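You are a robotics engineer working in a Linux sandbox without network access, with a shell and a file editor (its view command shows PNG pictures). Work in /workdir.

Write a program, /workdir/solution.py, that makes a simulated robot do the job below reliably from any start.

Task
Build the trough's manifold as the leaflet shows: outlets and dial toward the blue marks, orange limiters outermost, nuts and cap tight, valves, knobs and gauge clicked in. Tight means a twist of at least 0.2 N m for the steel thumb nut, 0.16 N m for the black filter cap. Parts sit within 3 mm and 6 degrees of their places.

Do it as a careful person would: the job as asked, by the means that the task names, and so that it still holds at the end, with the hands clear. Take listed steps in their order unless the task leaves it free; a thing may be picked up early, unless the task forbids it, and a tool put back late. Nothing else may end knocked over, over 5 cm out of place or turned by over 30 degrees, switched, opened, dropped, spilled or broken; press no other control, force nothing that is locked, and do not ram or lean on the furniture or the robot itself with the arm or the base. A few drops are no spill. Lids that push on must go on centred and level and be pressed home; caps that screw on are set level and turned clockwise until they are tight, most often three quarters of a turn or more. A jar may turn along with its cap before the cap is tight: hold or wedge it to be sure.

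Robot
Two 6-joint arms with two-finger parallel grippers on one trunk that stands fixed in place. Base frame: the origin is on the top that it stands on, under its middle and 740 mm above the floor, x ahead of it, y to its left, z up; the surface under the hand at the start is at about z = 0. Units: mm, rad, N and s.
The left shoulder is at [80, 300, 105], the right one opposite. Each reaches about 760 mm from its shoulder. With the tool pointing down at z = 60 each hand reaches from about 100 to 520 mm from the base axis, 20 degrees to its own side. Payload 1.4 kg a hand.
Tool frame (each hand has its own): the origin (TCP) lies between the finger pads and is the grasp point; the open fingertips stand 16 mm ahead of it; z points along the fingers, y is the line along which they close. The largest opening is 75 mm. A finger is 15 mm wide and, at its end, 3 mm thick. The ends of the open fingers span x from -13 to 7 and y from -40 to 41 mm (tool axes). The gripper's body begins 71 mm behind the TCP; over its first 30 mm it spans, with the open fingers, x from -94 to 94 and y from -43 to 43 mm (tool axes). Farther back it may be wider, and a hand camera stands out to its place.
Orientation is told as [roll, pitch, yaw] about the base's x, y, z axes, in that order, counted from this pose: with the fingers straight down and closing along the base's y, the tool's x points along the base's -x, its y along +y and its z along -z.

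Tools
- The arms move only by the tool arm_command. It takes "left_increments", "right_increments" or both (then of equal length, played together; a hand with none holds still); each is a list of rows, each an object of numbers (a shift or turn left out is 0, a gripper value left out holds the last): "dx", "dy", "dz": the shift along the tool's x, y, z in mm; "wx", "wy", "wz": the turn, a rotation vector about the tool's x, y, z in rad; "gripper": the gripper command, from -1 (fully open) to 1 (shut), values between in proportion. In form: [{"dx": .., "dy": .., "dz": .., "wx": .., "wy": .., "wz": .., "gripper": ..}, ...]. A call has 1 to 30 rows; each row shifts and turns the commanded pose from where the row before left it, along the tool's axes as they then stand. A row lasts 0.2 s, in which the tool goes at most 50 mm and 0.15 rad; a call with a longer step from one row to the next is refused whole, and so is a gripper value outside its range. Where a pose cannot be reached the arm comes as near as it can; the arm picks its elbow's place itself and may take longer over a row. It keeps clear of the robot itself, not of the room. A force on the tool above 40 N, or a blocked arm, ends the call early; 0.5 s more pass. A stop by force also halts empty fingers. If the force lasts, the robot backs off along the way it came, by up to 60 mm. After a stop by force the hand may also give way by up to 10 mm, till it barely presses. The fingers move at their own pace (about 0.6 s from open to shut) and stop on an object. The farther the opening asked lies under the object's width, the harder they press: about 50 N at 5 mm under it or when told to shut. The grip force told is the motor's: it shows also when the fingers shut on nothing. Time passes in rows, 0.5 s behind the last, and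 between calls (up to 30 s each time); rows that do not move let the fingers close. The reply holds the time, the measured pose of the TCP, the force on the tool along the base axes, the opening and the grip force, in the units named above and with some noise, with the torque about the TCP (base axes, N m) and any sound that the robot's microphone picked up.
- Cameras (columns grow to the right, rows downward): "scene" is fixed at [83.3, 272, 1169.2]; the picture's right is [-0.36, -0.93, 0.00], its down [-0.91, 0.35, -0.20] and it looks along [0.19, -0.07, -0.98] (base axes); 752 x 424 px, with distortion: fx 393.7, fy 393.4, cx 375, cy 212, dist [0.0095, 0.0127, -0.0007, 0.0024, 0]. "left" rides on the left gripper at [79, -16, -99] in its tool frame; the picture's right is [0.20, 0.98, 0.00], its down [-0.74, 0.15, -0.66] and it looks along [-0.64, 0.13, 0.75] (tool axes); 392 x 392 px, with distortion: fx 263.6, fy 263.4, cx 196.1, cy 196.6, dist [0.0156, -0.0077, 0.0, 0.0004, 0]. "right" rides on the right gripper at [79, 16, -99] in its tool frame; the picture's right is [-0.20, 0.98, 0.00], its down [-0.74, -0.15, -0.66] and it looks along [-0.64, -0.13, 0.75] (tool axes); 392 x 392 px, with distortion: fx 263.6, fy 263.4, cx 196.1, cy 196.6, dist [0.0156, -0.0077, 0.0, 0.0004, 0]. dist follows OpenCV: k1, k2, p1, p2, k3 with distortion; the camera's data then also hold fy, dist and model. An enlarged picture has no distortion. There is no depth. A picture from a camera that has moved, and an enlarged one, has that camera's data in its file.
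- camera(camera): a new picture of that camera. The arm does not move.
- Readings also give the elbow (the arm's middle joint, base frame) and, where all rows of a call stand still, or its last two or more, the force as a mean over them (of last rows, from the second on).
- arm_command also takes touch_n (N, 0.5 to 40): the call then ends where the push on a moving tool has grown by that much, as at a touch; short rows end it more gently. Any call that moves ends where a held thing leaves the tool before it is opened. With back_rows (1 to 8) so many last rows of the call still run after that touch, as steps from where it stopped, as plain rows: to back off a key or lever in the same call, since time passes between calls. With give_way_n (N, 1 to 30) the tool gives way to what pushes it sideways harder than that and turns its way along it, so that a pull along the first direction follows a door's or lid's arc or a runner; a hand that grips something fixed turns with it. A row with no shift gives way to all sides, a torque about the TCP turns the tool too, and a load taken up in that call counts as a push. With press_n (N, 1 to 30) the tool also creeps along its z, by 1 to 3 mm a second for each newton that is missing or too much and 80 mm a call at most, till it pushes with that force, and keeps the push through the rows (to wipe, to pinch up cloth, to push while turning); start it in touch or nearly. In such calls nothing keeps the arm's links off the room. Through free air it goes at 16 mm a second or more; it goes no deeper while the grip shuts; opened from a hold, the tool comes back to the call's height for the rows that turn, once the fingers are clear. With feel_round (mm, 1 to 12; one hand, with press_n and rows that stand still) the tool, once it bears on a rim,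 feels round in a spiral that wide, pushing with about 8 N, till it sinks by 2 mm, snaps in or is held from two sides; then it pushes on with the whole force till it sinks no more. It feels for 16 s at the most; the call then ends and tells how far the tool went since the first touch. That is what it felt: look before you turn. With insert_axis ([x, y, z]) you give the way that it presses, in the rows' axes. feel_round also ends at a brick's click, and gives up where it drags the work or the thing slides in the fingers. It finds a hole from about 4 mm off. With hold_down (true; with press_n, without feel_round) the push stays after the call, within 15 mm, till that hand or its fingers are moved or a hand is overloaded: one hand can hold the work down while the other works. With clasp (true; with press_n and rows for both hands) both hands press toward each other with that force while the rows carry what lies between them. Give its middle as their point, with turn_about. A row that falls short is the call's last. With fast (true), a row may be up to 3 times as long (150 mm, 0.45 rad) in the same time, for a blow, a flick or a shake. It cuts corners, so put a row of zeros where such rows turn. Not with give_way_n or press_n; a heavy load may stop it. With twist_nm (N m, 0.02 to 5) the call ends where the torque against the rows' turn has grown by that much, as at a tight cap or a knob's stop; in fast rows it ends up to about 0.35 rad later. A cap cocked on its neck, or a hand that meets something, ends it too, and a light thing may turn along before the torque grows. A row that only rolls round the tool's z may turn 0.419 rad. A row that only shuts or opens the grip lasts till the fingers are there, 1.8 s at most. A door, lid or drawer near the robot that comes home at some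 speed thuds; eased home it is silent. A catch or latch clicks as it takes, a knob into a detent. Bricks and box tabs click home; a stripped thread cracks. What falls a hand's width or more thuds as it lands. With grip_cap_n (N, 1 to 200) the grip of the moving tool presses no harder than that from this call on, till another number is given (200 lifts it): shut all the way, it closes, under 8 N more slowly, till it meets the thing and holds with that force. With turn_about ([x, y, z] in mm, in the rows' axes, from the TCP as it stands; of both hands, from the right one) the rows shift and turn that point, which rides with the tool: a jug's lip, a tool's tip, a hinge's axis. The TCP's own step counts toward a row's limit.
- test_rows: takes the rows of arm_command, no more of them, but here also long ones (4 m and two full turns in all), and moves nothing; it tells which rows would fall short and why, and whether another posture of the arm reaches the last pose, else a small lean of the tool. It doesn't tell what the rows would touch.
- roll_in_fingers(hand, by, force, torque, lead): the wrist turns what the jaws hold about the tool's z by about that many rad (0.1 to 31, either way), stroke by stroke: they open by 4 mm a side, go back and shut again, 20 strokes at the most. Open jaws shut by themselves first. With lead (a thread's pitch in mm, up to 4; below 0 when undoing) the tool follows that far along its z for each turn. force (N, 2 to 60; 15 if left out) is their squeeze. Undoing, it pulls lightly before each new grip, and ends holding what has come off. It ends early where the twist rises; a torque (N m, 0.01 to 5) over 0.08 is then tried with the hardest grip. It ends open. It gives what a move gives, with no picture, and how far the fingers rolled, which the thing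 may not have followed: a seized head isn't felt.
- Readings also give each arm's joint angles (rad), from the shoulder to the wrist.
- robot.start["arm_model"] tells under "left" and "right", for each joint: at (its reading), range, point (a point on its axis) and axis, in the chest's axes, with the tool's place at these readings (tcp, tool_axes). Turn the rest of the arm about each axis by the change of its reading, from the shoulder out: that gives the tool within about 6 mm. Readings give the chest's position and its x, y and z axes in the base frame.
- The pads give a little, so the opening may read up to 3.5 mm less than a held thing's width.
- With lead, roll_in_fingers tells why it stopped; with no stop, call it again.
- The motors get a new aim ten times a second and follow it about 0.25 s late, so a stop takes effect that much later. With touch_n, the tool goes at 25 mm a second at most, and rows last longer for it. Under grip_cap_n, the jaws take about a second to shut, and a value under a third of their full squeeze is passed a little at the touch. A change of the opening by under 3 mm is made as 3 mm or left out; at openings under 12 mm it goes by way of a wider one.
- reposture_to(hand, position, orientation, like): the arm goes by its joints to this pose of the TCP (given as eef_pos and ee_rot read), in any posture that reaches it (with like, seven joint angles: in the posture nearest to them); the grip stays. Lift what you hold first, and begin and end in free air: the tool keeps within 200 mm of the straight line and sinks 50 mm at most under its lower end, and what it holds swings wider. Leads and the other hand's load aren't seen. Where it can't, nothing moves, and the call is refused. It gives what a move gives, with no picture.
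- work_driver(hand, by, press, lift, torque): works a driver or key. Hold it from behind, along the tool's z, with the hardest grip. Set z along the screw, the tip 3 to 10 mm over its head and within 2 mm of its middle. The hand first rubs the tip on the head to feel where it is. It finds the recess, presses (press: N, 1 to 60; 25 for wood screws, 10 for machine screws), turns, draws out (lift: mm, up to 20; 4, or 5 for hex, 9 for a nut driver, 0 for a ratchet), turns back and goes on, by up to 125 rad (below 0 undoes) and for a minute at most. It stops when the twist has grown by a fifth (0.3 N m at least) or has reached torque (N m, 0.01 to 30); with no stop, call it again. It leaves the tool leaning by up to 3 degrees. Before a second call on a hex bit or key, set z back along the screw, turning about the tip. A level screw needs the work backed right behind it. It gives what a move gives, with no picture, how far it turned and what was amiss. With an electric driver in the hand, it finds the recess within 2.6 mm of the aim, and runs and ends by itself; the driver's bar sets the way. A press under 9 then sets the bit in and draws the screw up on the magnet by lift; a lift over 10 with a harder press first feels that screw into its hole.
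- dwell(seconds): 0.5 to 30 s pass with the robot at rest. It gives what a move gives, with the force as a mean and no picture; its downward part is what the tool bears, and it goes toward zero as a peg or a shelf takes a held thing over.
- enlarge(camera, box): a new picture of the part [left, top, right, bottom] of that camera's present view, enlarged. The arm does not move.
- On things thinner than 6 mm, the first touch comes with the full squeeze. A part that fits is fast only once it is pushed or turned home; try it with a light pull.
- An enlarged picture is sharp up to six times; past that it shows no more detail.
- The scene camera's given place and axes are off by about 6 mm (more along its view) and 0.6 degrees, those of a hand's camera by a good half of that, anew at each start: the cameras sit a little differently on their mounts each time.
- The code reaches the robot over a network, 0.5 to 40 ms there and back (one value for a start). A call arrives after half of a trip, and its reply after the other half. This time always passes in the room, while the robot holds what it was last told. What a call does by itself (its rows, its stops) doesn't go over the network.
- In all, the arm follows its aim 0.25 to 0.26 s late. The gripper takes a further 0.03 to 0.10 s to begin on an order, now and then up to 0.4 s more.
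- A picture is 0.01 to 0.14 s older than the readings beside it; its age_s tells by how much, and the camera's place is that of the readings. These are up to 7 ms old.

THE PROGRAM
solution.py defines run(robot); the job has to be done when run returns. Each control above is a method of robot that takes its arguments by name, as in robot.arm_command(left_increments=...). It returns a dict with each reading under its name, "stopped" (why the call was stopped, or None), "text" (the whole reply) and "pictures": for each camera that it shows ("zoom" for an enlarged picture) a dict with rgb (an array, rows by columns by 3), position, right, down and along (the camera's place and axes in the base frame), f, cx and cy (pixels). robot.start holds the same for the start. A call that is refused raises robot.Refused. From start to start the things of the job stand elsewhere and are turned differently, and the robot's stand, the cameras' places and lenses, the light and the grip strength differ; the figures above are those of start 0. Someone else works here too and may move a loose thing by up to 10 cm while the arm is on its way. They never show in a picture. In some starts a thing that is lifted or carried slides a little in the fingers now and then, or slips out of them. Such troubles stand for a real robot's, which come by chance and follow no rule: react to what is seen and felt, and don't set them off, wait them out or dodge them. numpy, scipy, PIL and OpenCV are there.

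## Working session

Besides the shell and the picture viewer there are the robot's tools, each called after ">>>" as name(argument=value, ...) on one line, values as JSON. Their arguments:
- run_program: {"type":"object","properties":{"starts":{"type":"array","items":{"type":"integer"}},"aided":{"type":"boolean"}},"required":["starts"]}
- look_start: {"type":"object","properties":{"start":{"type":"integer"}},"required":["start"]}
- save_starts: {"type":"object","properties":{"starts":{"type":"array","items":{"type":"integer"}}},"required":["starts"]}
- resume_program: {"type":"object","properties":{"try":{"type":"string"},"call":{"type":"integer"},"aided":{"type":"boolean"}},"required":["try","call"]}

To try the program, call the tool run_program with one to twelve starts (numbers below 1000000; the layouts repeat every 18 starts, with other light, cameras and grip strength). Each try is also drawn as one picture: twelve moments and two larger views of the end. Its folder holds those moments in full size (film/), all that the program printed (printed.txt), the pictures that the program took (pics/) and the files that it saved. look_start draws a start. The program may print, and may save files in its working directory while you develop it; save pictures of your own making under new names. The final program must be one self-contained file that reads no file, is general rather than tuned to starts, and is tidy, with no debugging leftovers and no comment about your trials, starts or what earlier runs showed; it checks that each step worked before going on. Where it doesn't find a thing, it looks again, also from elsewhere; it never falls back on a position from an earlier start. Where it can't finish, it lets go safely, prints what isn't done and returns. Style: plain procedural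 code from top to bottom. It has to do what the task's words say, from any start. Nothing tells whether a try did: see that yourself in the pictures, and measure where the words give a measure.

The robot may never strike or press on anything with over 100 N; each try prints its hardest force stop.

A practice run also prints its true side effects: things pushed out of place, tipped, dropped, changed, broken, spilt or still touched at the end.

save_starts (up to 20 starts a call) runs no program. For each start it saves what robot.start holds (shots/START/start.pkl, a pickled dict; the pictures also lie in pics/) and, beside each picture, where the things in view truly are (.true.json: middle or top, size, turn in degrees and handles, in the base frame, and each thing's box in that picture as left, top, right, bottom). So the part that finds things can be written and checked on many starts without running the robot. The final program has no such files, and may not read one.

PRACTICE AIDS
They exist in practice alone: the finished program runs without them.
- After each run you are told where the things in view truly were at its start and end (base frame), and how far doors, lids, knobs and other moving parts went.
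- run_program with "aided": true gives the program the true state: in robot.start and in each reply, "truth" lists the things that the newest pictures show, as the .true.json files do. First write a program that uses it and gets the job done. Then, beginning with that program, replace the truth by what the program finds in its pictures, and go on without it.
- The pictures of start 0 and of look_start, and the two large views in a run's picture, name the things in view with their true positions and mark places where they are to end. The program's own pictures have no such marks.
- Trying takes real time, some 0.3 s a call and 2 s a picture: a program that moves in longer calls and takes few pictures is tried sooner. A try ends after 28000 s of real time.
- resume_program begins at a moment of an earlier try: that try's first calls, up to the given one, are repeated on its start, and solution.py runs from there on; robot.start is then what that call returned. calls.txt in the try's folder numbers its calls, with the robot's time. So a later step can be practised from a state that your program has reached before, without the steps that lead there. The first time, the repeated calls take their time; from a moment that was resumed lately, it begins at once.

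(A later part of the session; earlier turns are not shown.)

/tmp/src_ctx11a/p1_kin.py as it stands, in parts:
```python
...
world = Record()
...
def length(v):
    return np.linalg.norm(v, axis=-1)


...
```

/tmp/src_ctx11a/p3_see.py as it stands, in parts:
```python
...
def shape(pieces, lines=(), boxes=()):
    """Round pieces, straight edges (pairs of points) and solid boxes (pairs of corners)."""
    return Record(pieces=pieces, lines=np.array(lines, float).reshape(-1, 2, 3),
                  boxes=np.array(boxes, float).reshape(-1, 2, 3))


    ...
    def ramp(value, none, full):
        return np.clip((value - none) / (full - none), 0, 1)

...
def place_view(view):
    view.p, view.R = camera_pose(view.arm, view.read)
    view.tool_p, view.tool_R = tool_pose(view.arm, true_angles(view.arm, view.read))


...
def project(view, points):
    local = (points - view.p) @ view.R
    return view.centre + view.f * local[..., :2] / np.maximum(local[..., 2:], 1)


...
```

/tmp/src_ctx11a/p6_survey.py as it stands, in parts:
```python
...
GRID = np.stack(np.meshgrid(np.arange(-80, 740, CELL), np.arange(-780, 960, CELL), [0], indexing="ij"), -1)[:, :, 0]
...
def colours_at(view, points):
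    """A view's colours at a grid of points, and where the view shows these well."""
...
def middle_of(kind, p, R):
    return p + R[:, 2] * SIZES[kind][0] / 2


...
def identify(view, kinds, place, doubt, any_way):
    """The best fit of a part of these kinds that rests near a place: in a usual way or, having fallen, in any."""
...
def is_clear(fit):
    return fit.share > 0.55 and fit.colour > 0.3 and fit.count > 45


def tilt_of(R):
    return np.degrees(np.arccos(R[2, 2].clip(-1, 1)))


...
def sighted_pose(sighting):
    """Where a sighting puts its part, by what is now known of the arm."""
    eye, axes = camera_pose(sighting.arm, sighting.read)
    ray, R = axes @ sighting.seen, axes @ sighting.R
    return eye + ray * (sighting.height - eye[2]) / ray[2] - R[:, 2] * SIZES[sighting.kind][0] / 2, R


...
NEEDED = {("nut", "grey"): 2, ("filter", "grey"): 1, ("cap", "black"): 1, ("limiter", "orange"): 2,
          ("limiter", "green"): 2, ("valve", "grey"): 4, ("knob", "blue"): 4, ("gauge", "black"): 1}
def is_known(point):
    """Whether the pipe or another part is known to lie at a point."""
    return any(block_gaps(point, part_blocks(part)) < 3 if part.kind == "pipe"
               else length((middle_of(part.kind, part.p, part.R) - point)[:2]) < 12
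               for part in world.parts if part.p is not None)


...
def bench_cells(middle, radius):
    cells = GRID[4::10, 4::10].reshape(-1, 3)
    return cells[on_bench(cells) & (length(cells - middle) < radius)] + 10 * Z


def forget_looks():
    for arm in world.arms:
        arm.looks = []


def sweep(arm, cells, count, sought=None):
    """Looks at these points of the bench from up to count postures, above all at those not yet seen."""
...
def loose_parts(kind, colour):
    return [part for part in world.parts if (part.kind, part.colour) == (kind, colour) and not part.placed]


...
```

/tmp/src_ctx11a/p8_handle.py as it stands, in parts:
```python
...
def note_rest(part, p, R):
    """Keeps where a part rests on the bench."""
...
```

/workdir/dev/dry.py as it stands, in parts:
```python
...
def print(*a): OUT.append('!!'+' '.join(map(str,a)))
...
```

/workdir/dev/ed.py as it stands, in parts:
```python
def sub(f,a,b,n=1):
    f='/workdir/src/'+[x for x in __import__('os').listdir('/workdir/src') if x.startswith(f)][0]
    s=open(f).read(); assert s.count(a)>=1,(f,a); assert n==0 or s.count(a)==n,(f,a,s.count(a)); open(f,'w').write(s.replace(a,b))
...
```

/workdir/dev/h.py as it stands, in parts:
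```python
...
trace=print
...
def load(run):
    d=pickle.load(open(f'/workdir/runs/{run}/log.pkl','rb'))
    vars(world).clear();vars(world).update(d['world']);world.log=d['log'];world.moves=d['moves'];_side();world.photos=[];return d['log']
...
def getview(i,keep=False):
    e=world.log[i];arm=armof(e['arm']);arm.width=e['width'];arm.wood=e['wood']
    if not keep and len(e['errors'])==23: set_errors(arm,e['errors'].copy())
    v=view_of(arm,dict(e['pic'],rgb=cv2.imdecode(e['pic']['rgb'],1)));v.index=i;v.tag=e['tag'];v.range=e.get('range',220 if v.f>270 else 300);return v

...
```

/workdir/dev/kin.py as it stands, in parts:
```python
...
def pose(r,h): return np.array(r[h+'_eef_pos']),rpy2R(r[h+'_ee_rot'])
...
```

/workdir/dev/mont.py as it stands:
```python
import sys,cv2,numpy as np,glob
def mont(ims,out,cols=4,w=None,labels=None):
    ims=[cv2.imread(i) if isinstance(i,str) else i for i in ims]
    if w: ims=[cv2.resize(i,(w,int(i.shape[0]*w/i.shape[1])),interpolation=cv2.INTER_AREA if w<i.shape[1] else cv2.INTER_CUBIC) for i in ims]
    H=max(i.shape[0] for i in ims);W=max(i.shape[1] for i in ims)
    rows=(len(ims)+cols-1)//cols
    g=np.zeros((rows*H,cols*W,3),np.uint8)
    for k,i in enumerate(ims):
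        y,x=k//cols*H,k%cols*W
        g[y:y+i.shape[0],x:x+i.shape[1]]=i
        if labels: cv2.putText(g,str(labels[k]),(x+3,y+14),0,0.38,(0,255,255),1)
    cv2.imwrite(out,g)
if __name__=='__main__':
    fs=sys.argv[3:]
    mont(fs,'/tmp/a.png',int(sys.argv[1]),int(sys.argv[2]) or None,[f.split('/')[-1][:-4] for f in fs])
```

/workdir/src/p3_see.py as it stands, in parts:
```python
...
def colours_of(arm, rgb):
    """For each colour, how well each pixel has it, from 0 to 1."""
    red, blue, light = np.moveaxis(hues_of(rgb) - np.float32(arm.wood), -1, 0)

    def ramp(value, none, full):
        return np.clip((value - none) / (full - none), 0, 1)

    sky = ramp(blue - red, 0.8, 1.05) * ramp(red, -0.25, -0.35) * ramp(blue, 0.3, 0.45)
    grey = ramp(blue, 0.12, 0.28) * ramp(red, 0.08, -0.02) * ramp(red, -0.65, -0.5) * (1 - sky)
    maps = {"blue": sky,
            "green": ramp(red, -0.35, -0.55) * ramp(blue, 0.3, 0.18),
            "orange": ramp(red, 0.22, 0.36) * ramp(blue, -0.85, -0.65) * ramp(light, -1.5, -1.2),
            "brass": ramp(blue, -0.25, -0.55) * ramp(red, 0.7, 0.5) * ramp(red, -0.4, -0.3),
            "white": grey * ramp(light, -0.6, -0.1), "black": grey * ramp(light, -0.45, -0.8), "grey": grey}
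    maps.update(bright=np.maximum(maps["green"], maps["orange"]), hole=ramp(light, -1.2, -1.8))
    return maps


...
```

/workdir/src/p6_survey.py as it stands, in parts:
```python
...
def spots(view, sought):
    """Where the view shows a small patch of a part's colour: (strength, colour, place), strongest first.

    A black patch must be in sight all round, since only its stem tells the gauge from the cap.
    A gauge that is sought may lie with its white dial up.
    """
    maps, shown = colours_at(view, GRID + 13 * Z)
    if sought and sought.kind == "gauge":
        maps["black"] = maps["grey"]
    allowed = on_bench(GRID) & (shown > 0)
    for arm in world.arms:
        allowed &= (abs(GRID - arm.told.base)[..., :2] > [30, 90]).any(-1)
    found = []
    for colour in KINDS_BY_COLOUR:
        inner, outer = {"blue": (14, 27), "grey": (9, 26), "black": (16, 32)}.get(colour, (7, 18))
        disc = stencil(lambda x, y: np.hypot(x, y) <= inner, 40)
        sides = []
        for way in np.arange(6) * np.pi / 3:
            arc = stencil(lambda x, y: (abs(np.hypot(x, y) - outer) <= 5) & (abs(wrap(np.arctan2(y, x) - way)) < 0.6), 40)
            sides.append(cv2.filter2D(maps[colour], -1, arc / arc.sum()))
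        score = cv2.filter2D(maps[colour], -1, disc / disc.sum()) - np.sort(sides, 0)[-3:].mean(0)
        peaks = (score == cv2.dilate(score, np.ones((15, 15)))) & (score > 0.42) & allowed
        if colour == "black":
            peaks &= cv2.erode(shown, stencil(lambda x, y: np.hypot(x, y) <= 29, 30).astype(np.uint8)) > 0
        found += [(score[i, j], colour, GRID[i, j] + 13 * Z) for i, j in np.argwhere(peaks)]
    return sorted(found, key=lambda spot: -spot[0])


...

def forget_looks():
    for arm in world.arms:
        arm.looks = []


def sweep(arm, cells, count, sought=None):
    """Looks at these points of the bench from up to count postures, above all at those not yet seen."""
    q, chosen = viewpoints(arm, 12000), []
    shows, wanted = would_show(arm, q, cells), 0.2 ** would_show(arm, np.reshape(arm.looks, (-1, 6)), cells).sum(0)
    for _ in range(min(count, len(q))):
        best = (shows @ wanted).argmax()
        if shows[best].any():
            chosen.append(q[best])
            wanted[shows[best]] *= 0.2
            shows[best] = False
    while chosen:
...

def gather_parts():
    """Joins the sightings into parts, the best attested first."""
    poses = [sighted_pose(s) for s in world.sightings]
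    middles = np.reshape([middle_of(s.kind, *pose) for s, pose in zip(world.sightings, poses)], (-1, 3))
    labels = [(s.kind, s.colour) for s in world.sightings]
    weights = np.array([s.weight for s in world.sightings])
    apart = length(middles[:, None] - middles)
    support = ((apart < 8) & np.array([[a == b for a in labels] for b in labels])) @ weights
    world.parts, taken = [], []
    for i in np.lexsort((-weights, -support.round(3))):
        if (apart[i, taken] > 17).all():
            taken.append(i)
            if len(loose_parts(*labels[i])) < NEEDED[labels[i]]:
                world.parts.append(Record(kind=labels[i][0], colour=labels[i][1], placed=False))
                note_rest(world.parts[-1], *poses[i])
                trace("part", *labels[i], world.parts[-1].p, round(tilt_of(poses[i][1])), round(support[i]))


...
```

```bash
cd /workdir; export OMP_NUM_THREADS=1 OPENBLAS_NUM_THREADS=1; cat dev/ed.py; cat > /tmp/e.py <<'E'
exec(open('/workdir/dev/ed.py').read())
sub('p3','"black": grey * ramp(light, -0.45, -0.8)','"black": grey * ramp(light, -0.15, -0.5)')
sub('p6','''    A gauge that is sought may lie with its white dial up.
    """
    maps, shown = colours_at(view, GRID + 13 * Z)
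    if sought and sought.kind == "gauge":
''','''    One that is sought may also show lighter: by a gleam, or as the gauge's white dial.
    """
    maps, shown = colours_at(view, GRID + 13 * Z)
    if sought:
''')
sub('p6','''def gather_parts():
    """Joins the sightings into parts, the best attested first."""
    poses = [sighted_pose(s) for s in world.sightings]
    middles = np.reshape([middle_of(s.kind, *pose) for s, pose in zip(world.sightings, poses)], (-1, 3))
    labels = [(s.kind, s.colour) for s in world.sightings]
    weights = np.array([s.weight for s in world.sightings])
    apart = length(middles[:, None] - middles)
    support = ((apart < 8) & np.array([[a == b for a in labels] for b in labels])) @ weights
    world.parts, taken = [], []
    for i in np.lexsort((-weights, -support.round(3))):
        if (apart[i, taken] > 17).all():
            taken.append(i)
            if len(loose_parts(*labels[i])) < NEEDED[labels[i]]:
                world.parts.append(Record(kind=labels[i][0], colour=labels[i][1], placed=False))
                note_rest(world.parts[-1], *poses[i])
                trace("part", *labels[i], world.parts[-1].p, round(tilt_of(poses[i][1])), round(support[i]))
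''','''def attested():
    """The sightings with their poses and the support that they have from each other, the best attested first."""
    for s in world.sightings:
        s.pose, s.label = sighted_pose(s), (s.kind, s.colour)
        s.middle = middle_of(s.kind, *s.pose)
    for s in world.sightings:
        s.support = sum(other.weight for other in world.sightings
                        if other.label == s.label and length(other.middle - s.middle) < 8)
    return sorted(world.sightings, key=lambda s: (-s.support, -s.weight))


def gather_parts():
    """Joins the sightings into parts."""
    world.parts, taken = [], []
    for sighting in attested():
        if all(length(sighting.middle - middle) > 17 for middle in taken):
            taken.append(sighting.middle)
            if len(loose_parts(*sighting.label)) < NEEDED[sighting.label]:
                world.parts.append(Record(kind=sighting.kind, colour=sighting.colour, placed=False))
                note_rest(world.parts[-1], *sighting.pose)
                trace("part", *sighting.label, world.parts[-1].p, round(tilt_of(sighting.pose[1])), round(sighting.support))
''')
sub('p8','''    forget_looks()
    near, far = sorted(world.arms, key=lambda arm: length(arm.base - part.last))
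    for arm, radius, count in [(near, 40, 2), (far, 40, 1), (near, 200, 4), (far, 200, 3),
                               (near, 2000, 12), (far, 2000, 12)]:
        world.sightings = []
        sweep(arm, bench_cells(part.last, radius), count, part)
        for sighting in sorted(world.sightings, key=lambda s: -s.weight):
            p, R = sighted_pose(sighting)
            if sighting.kind == part.kind and not is_known(middle_of(part.kind, p, R)):
                trace("  found", part.kind, p, sighting.tilt, [(s.tilt, round(s.weight)) for s in world.sightings])
                note_rest(part, p, R)
                part.trusted = length((p - part.last)[:2]) < 10
                return True
    return False
''','''    forget_looks()
    world.sightings = []
    near, far = sorted(world.arms, key=lambda arm: length(arm.base - part.last))
    for arm, radius, count, needed in [(near, 40, 2, 10), (far, 40, 1, 10), (near, 200, 4, 10), (far, 200, 3, 7),
                                       (near, 2000, 12, 7), (far, 2000, 12, 0)]:
        sweep(arm, bench_cells(part.last, radius), count, part)
        for sighting in attested():
            if sighting.kind == part.kind and sighting.support > needed and not is_known(sighting.middle):
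                trace("  found", part.kind, sighting.pose[0], sighting.tilt, radius, round(sighting.support), round(sighting.weight))
                note_rest(part, *sighting.pose)
                part.trusted = length((part.p - part.last)[:2]) < 10
                return True
    return False
''')
E
python /tmp/e.py; cat > /tmp/t.py <<'E'
exec(open('/workdir/dev/h.py').read())
log=load('039_start112')
c=np.array([25,533,13.])
for i in list(range(221,226))+list(range(308,312)):
    if log[i]['pic']['f']<270: continue
    v=getview(i,keep=True); place_view(v)
    px=project(v,c[None])[0]
    if abs(px-v.centre).max()<120:
        f=identify(v,['cap','gauge'],c,5,False); print(i,f.kind,f.p,round(f.share,2),round(f.colour,2),round(f.count),is_clear(f))
E
python /tmp/t.py; cat dev/dry.py | head -150
```

```text
def sub(f,a,b,n=1):
    f='/workdir/src/'+[x for x in __import__('os').listdir('/workdir/src') if x.startswith(f)][0]
    s=open(f).read(); assert s.count(a)>=1,(f,a); assert n==0 or s.count(a)==n,(f,a,s.count(a)); open(f,'w').write(s.replace(a,b))
def between(f,a,b,new):
    f='/workdir/src/'+[x for x in __import__('os').listdir('/workdir/src') if x.startswith(f)][0]
    s=open(f).read(); i=s.index(a); j=s.index(b,i) if b else len(s); open(f,'w').write(s[:i]+new+s[j:])
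"""dry run of the whole job on a survey state with perfect senses"""
exec(open('/workdir/dev/h.py').read())
OUT=[]
def trace(*a):
    if a[0] in SIZES and len(a)>7: OUT.append(f'{a[0][:3]}:{a[1][0]}{a[2]}/{a[6]}>{a[7]}')
    if a[0]=='screw': OUT.append(f'sc{a[2][0]}{a[3]}')
    if a[0]=="gauge" and len(a)<8: OUT.append(f'g{a[1][0]}{a[4]},{a[3]}')
_print=print
def print(*a): OUT.append('!!'+' '.join(map(str,a)))
MINGAP=[]
def send(arm,aims,stride=45,opening=None):
    arm.aim=np.array(aims[-1]); arm.read=arm.aim.copy(); locate(arm)
    if opening is not None: arm.width=opening
def rest(s): pass
def settle(arm,q): pass
def set_opening(arm,o,squeeze=200): arm.width=o;arm.squeeze=0
def shut_on(arm,part,width,least=0): arm.width=width;arm.squeeze=30
def seen_at(arm,kind,p,R,*a,**k): return Record(p=p,R=R,share=1,colour=1,count=99)
def measure_held(arm): return True
def measure_site(arm,site,cover): site.doubt=1; return True
def poise(arm,p,R,h,w):
    q=solve(arm,p,R)
    if joint_margin(arm,q)<-0.01: raise Trouble('poise out of reach')
    send(arm,[motor_angles(arm,q-SHOULDER_JOINT*h/reach_of(arm,q))])
def lower_in(arm,site,depth):
    send(arm,[motor_angles(arm,solve(arm,arm.p+(site.p-held_pose(arm)[0])*[1,1,0]+(depths_in(arm,site).mean()-depth)*Z,arm.R))]); return depth
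def sink(arm,h,tries=3):
    send(arm,[motor_angles(arm,arm.q+SHOULDER_JOINT*(arm.p[2]-h)/reach_of(arm,arm.q))])
def turn_stroke(arm,part,p,yaws,lowest): p[2]=lowest; return 2
def press_home(arm,part): let_go(arm); check_standing(part,arm)
def find_dial(g): look_at(g.p + 42 * Z, 170, unit(0.8 * Z - g.R[:, 0] * np.sign(g.R[0, 0] + 1e-9)))
def find_shape(view,form,poses,*a,**k): return Record(p=poses[0][0],R=poses[0][1],share=1,colour=1,count=99)
def close_up(*a): return None
_lay=lay_down
def lay_down(arm,p,R):
    part=arm.held.part; _lay(arm,p,R); note_rest(part,p,R); OUT.append('+')
def search(part):
    note_rest(part,*part.was); return True
_lose=lose
def lose(part,last):
    if part.p is not None: part.was=part.p,part.R
    _lose(part,last)
def prepare(name):
    loadck(name)
    if not hasattr(world.arms[0],'told'):
        upgrade(); old=[p for p in world.parts if p.kind!='pipe']; allS=world.sightings
        for n in list(range(4,len(allS),16))+[len(allS)]:
            world.sightings=allS[:n]; calibrate(22)
        gather_parts(); A=[];B=[]
        for o in old:
            n=min([p for p in world.parts if p.kind==o.kind],key=lambda p:length(p.p-o.p)); A.append(o.p[:2]);B.append(n.p[:2])
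        A,B=np.array(A),np.array(B)
        x=least_squares(lambda x:(A@rot(2,x[2])[:2,:2].T+x[:2]-B).ravel(),np.zeros(3),loss='soft_l1').x
        for t in (world.board,world.bench,world.pipe): t.p=rot(2,x[2])@t.p+[*x[:2],0]; t.R=rot(2,x[2])@t.R
        world.parts.append(world.pipe)
if __name__=='__main__':
  for name in sys.argv[1:]:
    prepare(name); OUT.clear(); t0=time.time()
    for step in leaflet_steps():
        try: persist(do_step,step)
        except Trouble:
            OUT.append('FAILED '+step.kind); break
    _print(name,round(time.time()-t0),__import__('re').sub(r'(!![^!]*)\1+',r'\1(rep) ',' '.join(OUT))[:900],flush=True)
```

```bash
cd /workdir; export OMP_NUM_THREADS=1 OPENBLAS_NUM_THREADS=1; cat > /tmp/t.py <<'E'
exec(open('/workdir/dev/h.py').read())
log=load('039_start112')
c=np.array([25,533,13.])
for i in list(range(221,227))+list(range(308,314)):
    v=getview(i,keep=True); place_view(v)
    px=project(v,c[None])[0]
    print(i,round(v.f),px,v.centre,log[i]['t'])
    if v.f>270 and abs(px-v.centre).max()<0.6*max(abs(v.centre).max(),1) or (0<px).all() and (px<v.rgb.shape[0]).all() and v.f>270:
        f=identify(v,['cap','gauge'],c,5,False); print(i,f.kind,f.p,round(f.share,2),round(f.colour,2),round(f.count),is_clear(f))
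E
python /tmp/t.py; cat dev/mc.py; cat src/p2* 
```

```text
221 1408 [191.45 189.18] [614.7 558.2] 295.7
221 cap [ 25.4  535.19   0.64] 0.95 0.95 159 True
222 1634 [ 269.55 -510.83] [761.5 -82.9] 295.7
223 264 [398.93 584.66] [195.6 196.1] 310.5
224 1174 [ 721.87 2043.68] [-183.9  312.9] 310.5
225 919 [ 420.87 1631.89] [-288.5  276.4] 310.5
226 1241 [1632.41 2499.81] [675.1 670.1] 310.5
308 1321 [196.96 196.23] [714.2 159.9] 444.8
308 cap [ 25.2  535.07   0.41] 0.95 1.0 144 True
309 264 [-500.39 -472.73] [195.6 196.1] 459.8
310 1105 [-2238.09 -2195.93] [678.  607.3] 459.8
311 829 [-1953.38 -1486.22] [232.6 615.2] 459.8
312 860 [-2074.51 -1543.05] [194.5 638.3] 459.8
313 1195 [-2502.14 -2545.31] [646.7 483.7] 459.8
"""dry runs on synthetic layouts: mc.py from to"""
import sys; _a=sys.argv[1:]; __name__='x'; exec(open('/workdir/dev/dry.py').read())
GROUP=dict(nut=0,filter=0,cap=0,gauge=0,limiter=1,valve=1,knob=1); POOL=[[],[]]; PIPES=[]
for L in range(18):
    loadck(f'L{L}')
    for p in world.parts:
        if p.kind!='pipe': POOL[GROUP[p.kind]].append((middle_of(p.kind,p.p,p.R)-world.board.p)*[1,1,0])
    PIPES.append(world.pipe.p-world.board.p)
def synth(n):
    loadck(f'L{n%18}'); rng=np.random.default_rng(n); parts=[p for p in world.parts if p.kind!='pipe']
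    for p in parts: p.p=None
    while True:
        pp=world.board.p+PIPES[rng.integers(18)]+rng.normal(0,8,3)*[1,1,0]; pp[2]=0
        note_rest(world.pipe,pp,rot(2,rng.uniform(-.2,.2)+np.pi*(rng.random()<.12)))
        pts=pp+np.array([[0,y,6] for y in range(-180,181,10)])@world.pipe.R.T
        if block_gaps(pts,obstacles([world.pipe])).min()>22 and room_gaps(pts+30*Z).min()>20: break
    for p in parts:
        while True:
            pool=POOL[GROUP[p.kind]]; m=world.board.p*[1,1,0]+pool[rng.integers(len(pool))]+rng.normal(0,25,3)*[1,1,0]
            tilt,h=RESTING[p.kind][0]; poses=resting_poses(p.kind,m,tilt,h); pp,R=poses[rng.integers(len(poses))]
            T=rot(2,rng.uniform(-.13,.13)); pp,R=m+T@(pp-m),T@R
            b=part_balls(p.kind); c=(pp+b[:,:3]@R.T)*[1,1,0]+4*Z
            if not on_bench(m[None])[0] or m[0]<30 or min(length(m-a.told.base) for a in world.arms)>630: continue
            if (block_gaps(c,obstacles())-b[:,3]).min()<12 or room_gaps(m+40*Z)<25: continue
            if all(o.p is None or length((middle_of(o.kind,o.p,o.R)-m)[:2])>rng.uniform(36,60) for o in parts): break
        note_rest(p,pp,R)
def job(n):
    synth(n); OUT.clear(); t0=time.time()
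    for step in leaflet_steps():
        try: persist(do_step,step)
        except Trouble:
            OUT.append('FAILED '+step.kind+str([middle_of(p.kind,p.p,p.R)[:2].round().tolist() for p in loose_parts(step.kind,step.colour) if p.p is not None])); break
    _print(n,round(time.time()-t0),__import__('re').sub(r'(!![^!]*)\1+',r'\1(rep) ',' '.join(OUT))[-1200:],flush=True)
if len(_a)==2:
    for n in range(int(_a[0]),int(_a[1])): job(n)


# ---------------------------------------------------------------- what the arms must not hit

# Balls that fill a finger: x, z, radius, and the gap they should keep.
FINGER_BALLS = np.array([
    [5.5, 14.5, 1.5, 0], [0, 14.5, 1.5, 0], [-6.5, 14.5, 1.5, 0],
    [4.5, 6, 2.5, 0], [-4, 6, 2.5, 0], [-13, 6, 2.5, 1], [4, -2, 3, 0], [-8, -2, 3, 0], [-19, -2, 3, 1],
    [3, -10, 4, 0], [-11, -10, 4, 0], [-25, -10, 4, 2], [1, -22, 6, 1], [-16, -22, 6, 1], [-33, -22, 6, 2],
    [-1, -36, 8, 2], [-22, -36, 8, 2], [-44, -36, 8, 3], [-3, -52, 10, 3], [-30, -52, 10, 3],
    [-58, -52, 10, 3], [-4, -66, 11, 3], [-74, -60, 10, 3], [-89, -64, 10, 3]])
# Balls round the gripper's body and its camera: x, y toward the camera's side, z, radius.
BODY_BALLS = np.array([
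    [-22, 22, -84, 30], [-22, -22, -84, 30], [-68, 22, -84, 30], [-68, -22, -84, 30],
    [-44, 0, -120, 40], [-44, 0, -165, 44], [79, 17, -109, 24], [48, 13, -114, 16], [18, 10, -124, 16]])
COARSE = np.r_[0, 2, 9, 15, 21, 23, 24, 26, 33, 39, 45, 47:55]
PARKED = np.array([0.8, -0.75, 1.75, 1.4, 0, 0])
LEAFLET_FOOT, LEAFLET_LEAN, LEAFLET_HALF = 210, 0.7, 210


def hand_balls(arm, width, load):
    """Middles (in the tool's axes) and radii of the hand and of what it carries."""
    x, z, radius, gap = FINGER_BALLS.T
    fingers = [np.stack([x, side * (width / 2 + radius), z, radius + gap], 1) for side in (1, -1)]
    balls = np.vstack(fingers + [BODY_BALLS * [1, -arm.side, 1, 1]] + ([] if load is None else [load]))
    return balls[:, :3], balls[:, 3]


def arm_balls(arm, q, width, load=None):
    """Middles and radii of the hand, its load, the wrist, the forearm and the upper arm."""
    places, axes, p, R = chain(arm, q)
    middles, radii = hand_balls(arm, width, load)
    hand = p[..., None, :] + middles @ np.swapaxes(R, -1, -2)
    wrist = places[..., 4:5, :] - 48 * axes[..., 4:5, :]
    weights = np.array([[0, 0, 1], [0, .25, .75], [0, .5, .5], [0, .75, .25], [0, 1, 0],
                        [.2, .8, 0], [.4, .6, 0], [.6, .4, 0], [.8, .2, 0], [1, 0, 0]])
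    links = weights @ places[..., 1:4, :]
    return np.concatenate([hand, wrist, links], -2), np.r_[radii, 44, [50] * 5, 42, 42, 44, 50, 54]


def block(a, b, radius, top):
    """An obstacle: all that lies within radius of the stretch a-b, up to a height."""
    return np.r_[a[:2], b[:2], radius, top]


def block_gaps(points, blocks):
    """The distance of each point to the nearest block; 200 where none is near."""
    flat = points.reshape(-1, 3)
    gap = np.full(len(flat), 200.0)
    x, y, z = np.ascontiguousarray(flat.T)
    for ax, ay, bx, by, radius, top in blocks:
        dx, dy = bx - ax, by - ay
        near = np.flatnonzero((z < top + 80) & (abs(x - ax - dx / 2) < abs(dx) / 2 + radius + 80)
                              & (abs(y - ay - dy / 2) < abs(dy) / 2 + radius + 80))
        u, v = x[near] - ax, y[near] - ay
        along = np.clip((u * dx + v * dy) / (dx * dx + dy * dy + 1e-9), 0, 1)
        beside, above = np.hypot(u - along * dx, v - along * dy) - radius, z[near] - top
        outside = np.hypot(np.maximum(beside, 0), np.maximum(above, 0))
        gap[near] = np.minimum(gap[near], outside + np.minimum(np.maximum(beside, above), 0))
    return gap.reshape(points.shape[:-1])


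def room_gaps(points):
    """The distance of each point to the bench top, the walls and the leaflet."""
    gap = points[..., 2]
    if world.bench is None:
        return gap
    x, y, z = np.moveaxis((points - world.bench.p) @ world.bench.R, -1, 0)
    before = (LEAFLET_FOOT - 6 + LEAFLET_LEAN * z - x) / np.hypot(1, LEAFLET_LEAN)
    leaflet = np.maximum(np.maximum(before, abs(y - world.leaflet_y) - LEAFLET_HALF - 5), z - 280)
    return np.minimum(np.minimum(gap, leaflet), np.minimum(570 - y, 400 - x))


def own_gap(arm, q, width):
    """How far the arm keeps from where the robot, going by its motors, would stop it to protect itself."""
    middles, radii = arm_balls(arm.told, motor_angles(arm, q), width)
    other_middles, other_radii = arm_balls(arm.other.told, arm.other.parked, 75)
    some = np.r_[COARSE, -11:0]
    middles, radii, other_middles, other_radii = middles[..., some, :], radii[some], other_middles[some], other_radii[some]
    hand, hand_radii = middles[..., :-11, :], radii[:-11]
    feet = np.minimum(block_gaps(hand, foot_blocks(arm)) - 7, block_gaps(hand, foot_blocks(arm.other)) - 28) - hand_radii
    own = length(hand[..., None, :] - middles[..., None, -5:, :]) - hand_radii[:, None] - radii[-5:] - 3
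    other = length(middles[..., :-5, None, :] - other_middles) - radii[:-5, None] - other_radii - 45
    refused = [150 * (abs(q - posture).max(-1) - 0.2) for posture in arm.refused]
    return np.min([feet.min(-1), own.min((-1, -2)), other.min((-1, -2))] + refused, 0)


def clearance(arm, q, width, load=None, skip=()):
    """The least gap between the arm and anything else, the other arm being parked."""
    middles, radii = arm_balls(arm, q, width, load)
    gaps = np.minimum(room_gaps(middles), block_gaps(middles, obstacles(skip))) - radii
    return np.minimum(gaps[..., :-4].min(-1), own_gap(arm, q, width))


def room_for(arm, p, R, width, load=None, skip=()):
    """Joint angles and clearance for many tool poses; the clearance is -99 where out of reach."""
    q = solve(arm, p, R)
    gap = np.full(len(q), -99.0)
    reached = joint_margin(arm, q) > 0
    if reached.any():
        gap[reached] = clearance(arm, q[reached], width, load, skip)
    return q, gap


# ---------------------------------------------------------------- moving

STICTION = np.array([0.007, 0.016, 0.015, 0.012, 0.009, 0.008])
STIFFNESS = np.array([80, 80, 80, 10, 10, 10]) * 1000.0
SHOULDER_JOINT = np.eye(6)[1]


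def take_readings(reply):
    """Keeps what a reply tells of both arms."""
    for arm in world.arms:
        R = Rotation.from_euler("xyz", reply[arm.name + "_ee_rot"]).as_matrix() @ DOWN
        arm.read = solve(arm.told, np.array(reply[arm.name + "_eef_pos"]), R)
        arm.width, arm.squeeze = reply[arm.name + "_grip_width"], reply[arm.name + "_grip_force"]
        locate(arm)
    world.reply = reply
    world.heard += reply["text"]


def locate(arm):
    """Works out where the hand truly is."""
    arm.q = true_angles(arm, arm.read)
    arm.p, arm.R = tool_pose(arm, arm.q)


def rows_between(arm, a, b, stride):
    """Rows that take the command from the motor angles a to b."""
    (pa, pb), (Ra, Rb) = tool_pose(arm, [a, b])
    count = max(length(pb - pa) / stride, length(turn_vector(Ra.T @ Rb)) / 0.14, abs(b - a).max() / 0.2)
    for count in range(int(count) + 1, 999):
        p, R = tool_pose(arm, np.linspace(a, b, count + 1))
        back = np.swapaxes(R[:-1], 1, 2)
        shifts, turns = apply(back, np.diff(p, axis=0)), turn_vector(back @ R[1:])
        if length(shifts).max() < 49 and length(turns).max() < 0.148:
            return [dict(zip(("dx", "dy", "dz", "wx", "wy", "wz"), map(float, row)))
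                    for row in np.hstack([shifts, turns])]


def command(arm, rows, **options):
    """Plays rows and tells whether they ran to their end; if not, the arm goes on from where it stands."""
    try:
        take_readings(world.robot.arm_command(**{arm.name + "_increments": rows}, **options))
    except world.robot.Refused as refusal:
        arm.aim = arm.read.copy()
        raise Trouble(refusal) from refusal
    if "would meet" in world.reply["text"]:
        arm.refused.append(arm.q)
    if world.reply["stopped"] or "out of reach" in world.reply["text"]:
        trace("  halted", world.reply["stopped"], [l for l in world.reply["text"].split("\n") if "reach" in l], arm.read.round(2).tolist())
        arm.aim = arm.read.copy()
        return False
    return True


def send(arm, aims, stride=45, opening=None):
    """Leads the motors through the given angles."""
    rows = []
    for aim in aims:
        rows += rows_between(arm, arm.aim, aim, stride)
        arm.aim = np.array(aim)
    if opening is not None:
        rows[0]["gripper"] = float(1 - opening / 37.5)
    calls = -(-len(rows) // 30)
    for i in range(calls):
        some = rows[i * len(rows) // calls:(i + 1) * len(rows) // calls]
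        if not command(arm, some):
            raise Trouble(world.reply["stopped"] or "the %s arm fell short" % arm.name)


def set_opening(arm, opening, squeeze=200):
    """Moves the fingers alone."""
    command(arm, [{"gripper": float(1 - opening / 37.5)}], grip_cap_n=squeeze)


def rest(seconds):
    take_readings(world.robot.dwell(seconds=seconds))


def aim_for(arm, q, push=0.0):
    """The command that holds the joints truly at q, bearing the load and pushing down with a force."""
    places, axes, p, _ = chain(arm, q)
    push = push - (WEIGHTS[arm.held.part.kind] if arm.held else 0)
    return motor_angles(arm, q) + (np.cross(p[..., None, :] - places, -push * Z) * axes).sum(-1) / STIFFNESS


def eased_aim(arm, share):
    """The command, drawn back to within a share of the joints' friction from where the arm rests."""
    aim = aim_for(arm, arm.q)
    return aim + np.clip(arm.aim - aim, -share * STICTION, share * STICTION)


def line_to(arm, p, R=None, step=12):
    """True joint angles along the straight way from the tool's pose to another."""
    vector = np.zeros(3) if R is None else turn_vector(arm.R.T @ R)
    share = np.linspace(0, 1, int(max(length(p - arm.p) / step, length(vector) / 0.13)) + 2)[1:, None]
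    return solve(arm, arm.p + share * (p - arm.p), arm.R @ turn(share * vector))


def glide(arm, path, push=0.0, **options):
    """Goes along true joint angles as far as they can be reached, making up for the joints' friction."""
    path = path[:np.cumprod(joint_margin(arm, path) > -0.02).sum()]
    if len(path):
        steps = np.diff(np.vstack([arm.q, path]), axis=0)
        send(arm, aim_for(arm, path, push) + 0.8 * STICTION * np.tanh(steps / 0.003), **options)


def way_is_clear(arm, stations, width, load, margin):
    """Whether the joints can run from station to station with a margin; near the ends it may be smaller."""
    q = np.vstack([np.linspace(a, b, int(abs(b - a).max() / 0.05) + 2)
                   for a, b in zip(stations, stations[1:])])
    margins = joint_margin(arm, q)
    if margins.min() < min(margins[0], 0) - 0.03:
        return False
    gap = clearance(arm, q, width, load)
    run = np.r_[0, np.cumsum(length(np.diff(tool_pose(arm, q)[0], axis=0)))]
    needed = np.minimum(gap[0] + run * margin / 150, gap[-1] + (run[-1] - run) * margin / 150) - 3
    return bool((gap > np.minimum(needed, margin)).all())


def travel(arm, goal, opening=None):
    """Takes the arm through free air to the true joint angles goal."""
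    if joint_margin(arm, goal) < -0.03:
        raise Trouble("a pose is out of reach")
    if goal is not arm.parked and world.bench is not None:
        park(arm.other)
    start, load, width = arm.q, load_balls(arm), max(arm.width, opening or 0)
    arm.aim = eased_aim(arm, 1.5)

    def raised(q, lift):
        return q - SHOULDER_JOINT * lift / max(length(tool_pose(arm, q)[0][:2] - arm.base[:2]), 200)

    def drawn_in(q):
        return np.r_[q[0], PARKED[1:4], q[4:] * [0.3, 1]]

    ways = [[start, goal]]
    ways += [[start, raised(start, a), raised(goal, b), goal]
             for a, b in ((30, 30), (70, 30), (30, 70), (80, 80), (130, 130), (190, 190))]
    ways += [[start, raised(start, a), drawn_in(start), drawn_in(goal), raised(goal, b), goal]
             for a in (70, 0) for b in (70, 0)]
    for _ in range(60):
        middle = np.clip((start + goal) / 2 + world.random.normal(0, 0.45, 6), LOW + 0.3, HIGH - 0.1)
        lifts = world.random.uniform(0, 110, 2)
        ways.append([start, raised(start, lifts[0]), middle, raised(goal, lifts[1]), goal])
    for margin in (22, 12, 5):
        for way in ways:
            if way_is_clear(arm, way, width, load, margin):
                send(arm, aim_for(arm, np.array(way[1:])), opening=opening)
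                arm.came_from = goal
                return
    raise Trouble("no free way for the %s arm" % arm.name)


def park(arm):
    """Draws the arm in, high over its own base and turned away from the other."""
    if not is_parked(arm):
        travel(arm, arm.parked)


def is_parked(arm):
    return abs(arm.q - arm.parked).max() < 0.2


def settle(arm, q):
    """Goes to the true angles q with a dying shake that frees the joints from their friction.

    Where they then come to rest also tells where the command really is.
    """
    aim = aim_for(arm, q)
    swings = np.linspace(1.7, 0.3, 10) * (-1.0) ** np.arange(10)
    send(arm, [aim + 0.8 * STICTION * np.tanh((q - arm.q) / STICTION)], stride=14)
    send(arm, [aim + s * STICTION * [1, 1, -1, 1, 1, 1] for s in swings] + [aim])
    arm.aim = aim + 0.7 * (arm.q - q)
    trace("  settled", arm.p - tool_pose(arm, q)[0], ((arm.q - q) * 1000).round())


def reach_of(arm, q):
    """How far the tool goes down for one rad of the shoulder."""
    places, axes, p, _ = chain(arm, q)
    return -np.cross(axes[..., 1, :], p - places[..., 1, :])[..., 2]


def over(arm, q, height):
    """The angles so much higher up: straight up where the arm can, else by the shoulder alone."""
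    p, R = tool_pose(arm, q)
    straight = solve(arm, p + height * Z, R)
    swung = q - SHOULDER_JOINT * (height / np.maximum(reach_of(arm, q), 60))[..., None]
    can = (joint_margin(arm, straight) > 0.02) & (straight[..., 2] > BENT)
    can &= own_gap(arm, straight, 45) > 4
    return np.where(can[..., None], straight, swung)


def poise(arm, p, R, height, within):
    """Comes to rest so high over a pose that the shoulder alone can take the hand down to it."""
    q = solve(arm, p, R)
    if joint_margin(arm, q) < -0.01:
        raise Trouble("a pose is out of reach")
    above = q - SHOULDER_JOINT * height / reach_of(arm, q)
    for attempt in range(4):
        lowered = tool_pose(arm, arm.q + SHOULDER_JOINT * (arm.p[2] - p[2]) / reach_of(arm, q))
        miss = length((lowered[0] - p)[:2]) + 100 * abs(turn_vector(lowered[1] @ R.T)[2])
        if miss < within * (1 + attempt / 4) and abs(arm.p[2] - p[2] - height) < 4:
            return
        if attempt > 1 and length(arm.p - tool_pose(arm, above)[0]) > 8:
            raise Trouble("something holds the %s hand up" % arm.name)
        settle(arm, above)


def sink(arm, height, tries=3):
    """Lowers the tool to a height by the shoulder alone. Returns how far above it the tool ends."""
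    for attempt in range(tries):
        left = arm.p[2] - height
        if left > 0.7:
            aim = arm.aim + SHOULDER_JOINT * left / reach_of(arm, arm.q)
            aim[1] += 0 if attempt else aim_for(arm, arm.q)[1] - arm.aim[1] + 0.8 * STICTION[1]
            send(arm, [aim], stride=5)
    return arm.p[2] - height


def rise(arm, height):
    """Takes the hand up or, where the robot refuses that, back the way it came."""
    way = over(arm, arm.q, height) - arm.q
    try:
        glide(arm, arm.q + way * [[0.1], [0.4], [1]], stride=20)
    except Trouble:
        if arm.held and is_empty(arm):
            raise
        glide(arm, np.linspace(arm.q, arm.came_from, 4)[1:], stride=20)


def push_down(arm, q, force):
    """Presses down, or pulls up, with a force on what the hand touches at the true angles q."""
    aim = aim_for(arm, q, force)
    send(arm, [aim + 0.8 * STICTION * np.tanh((aim - aim_for(arm, q)) / STICTION)], stride=10)
```

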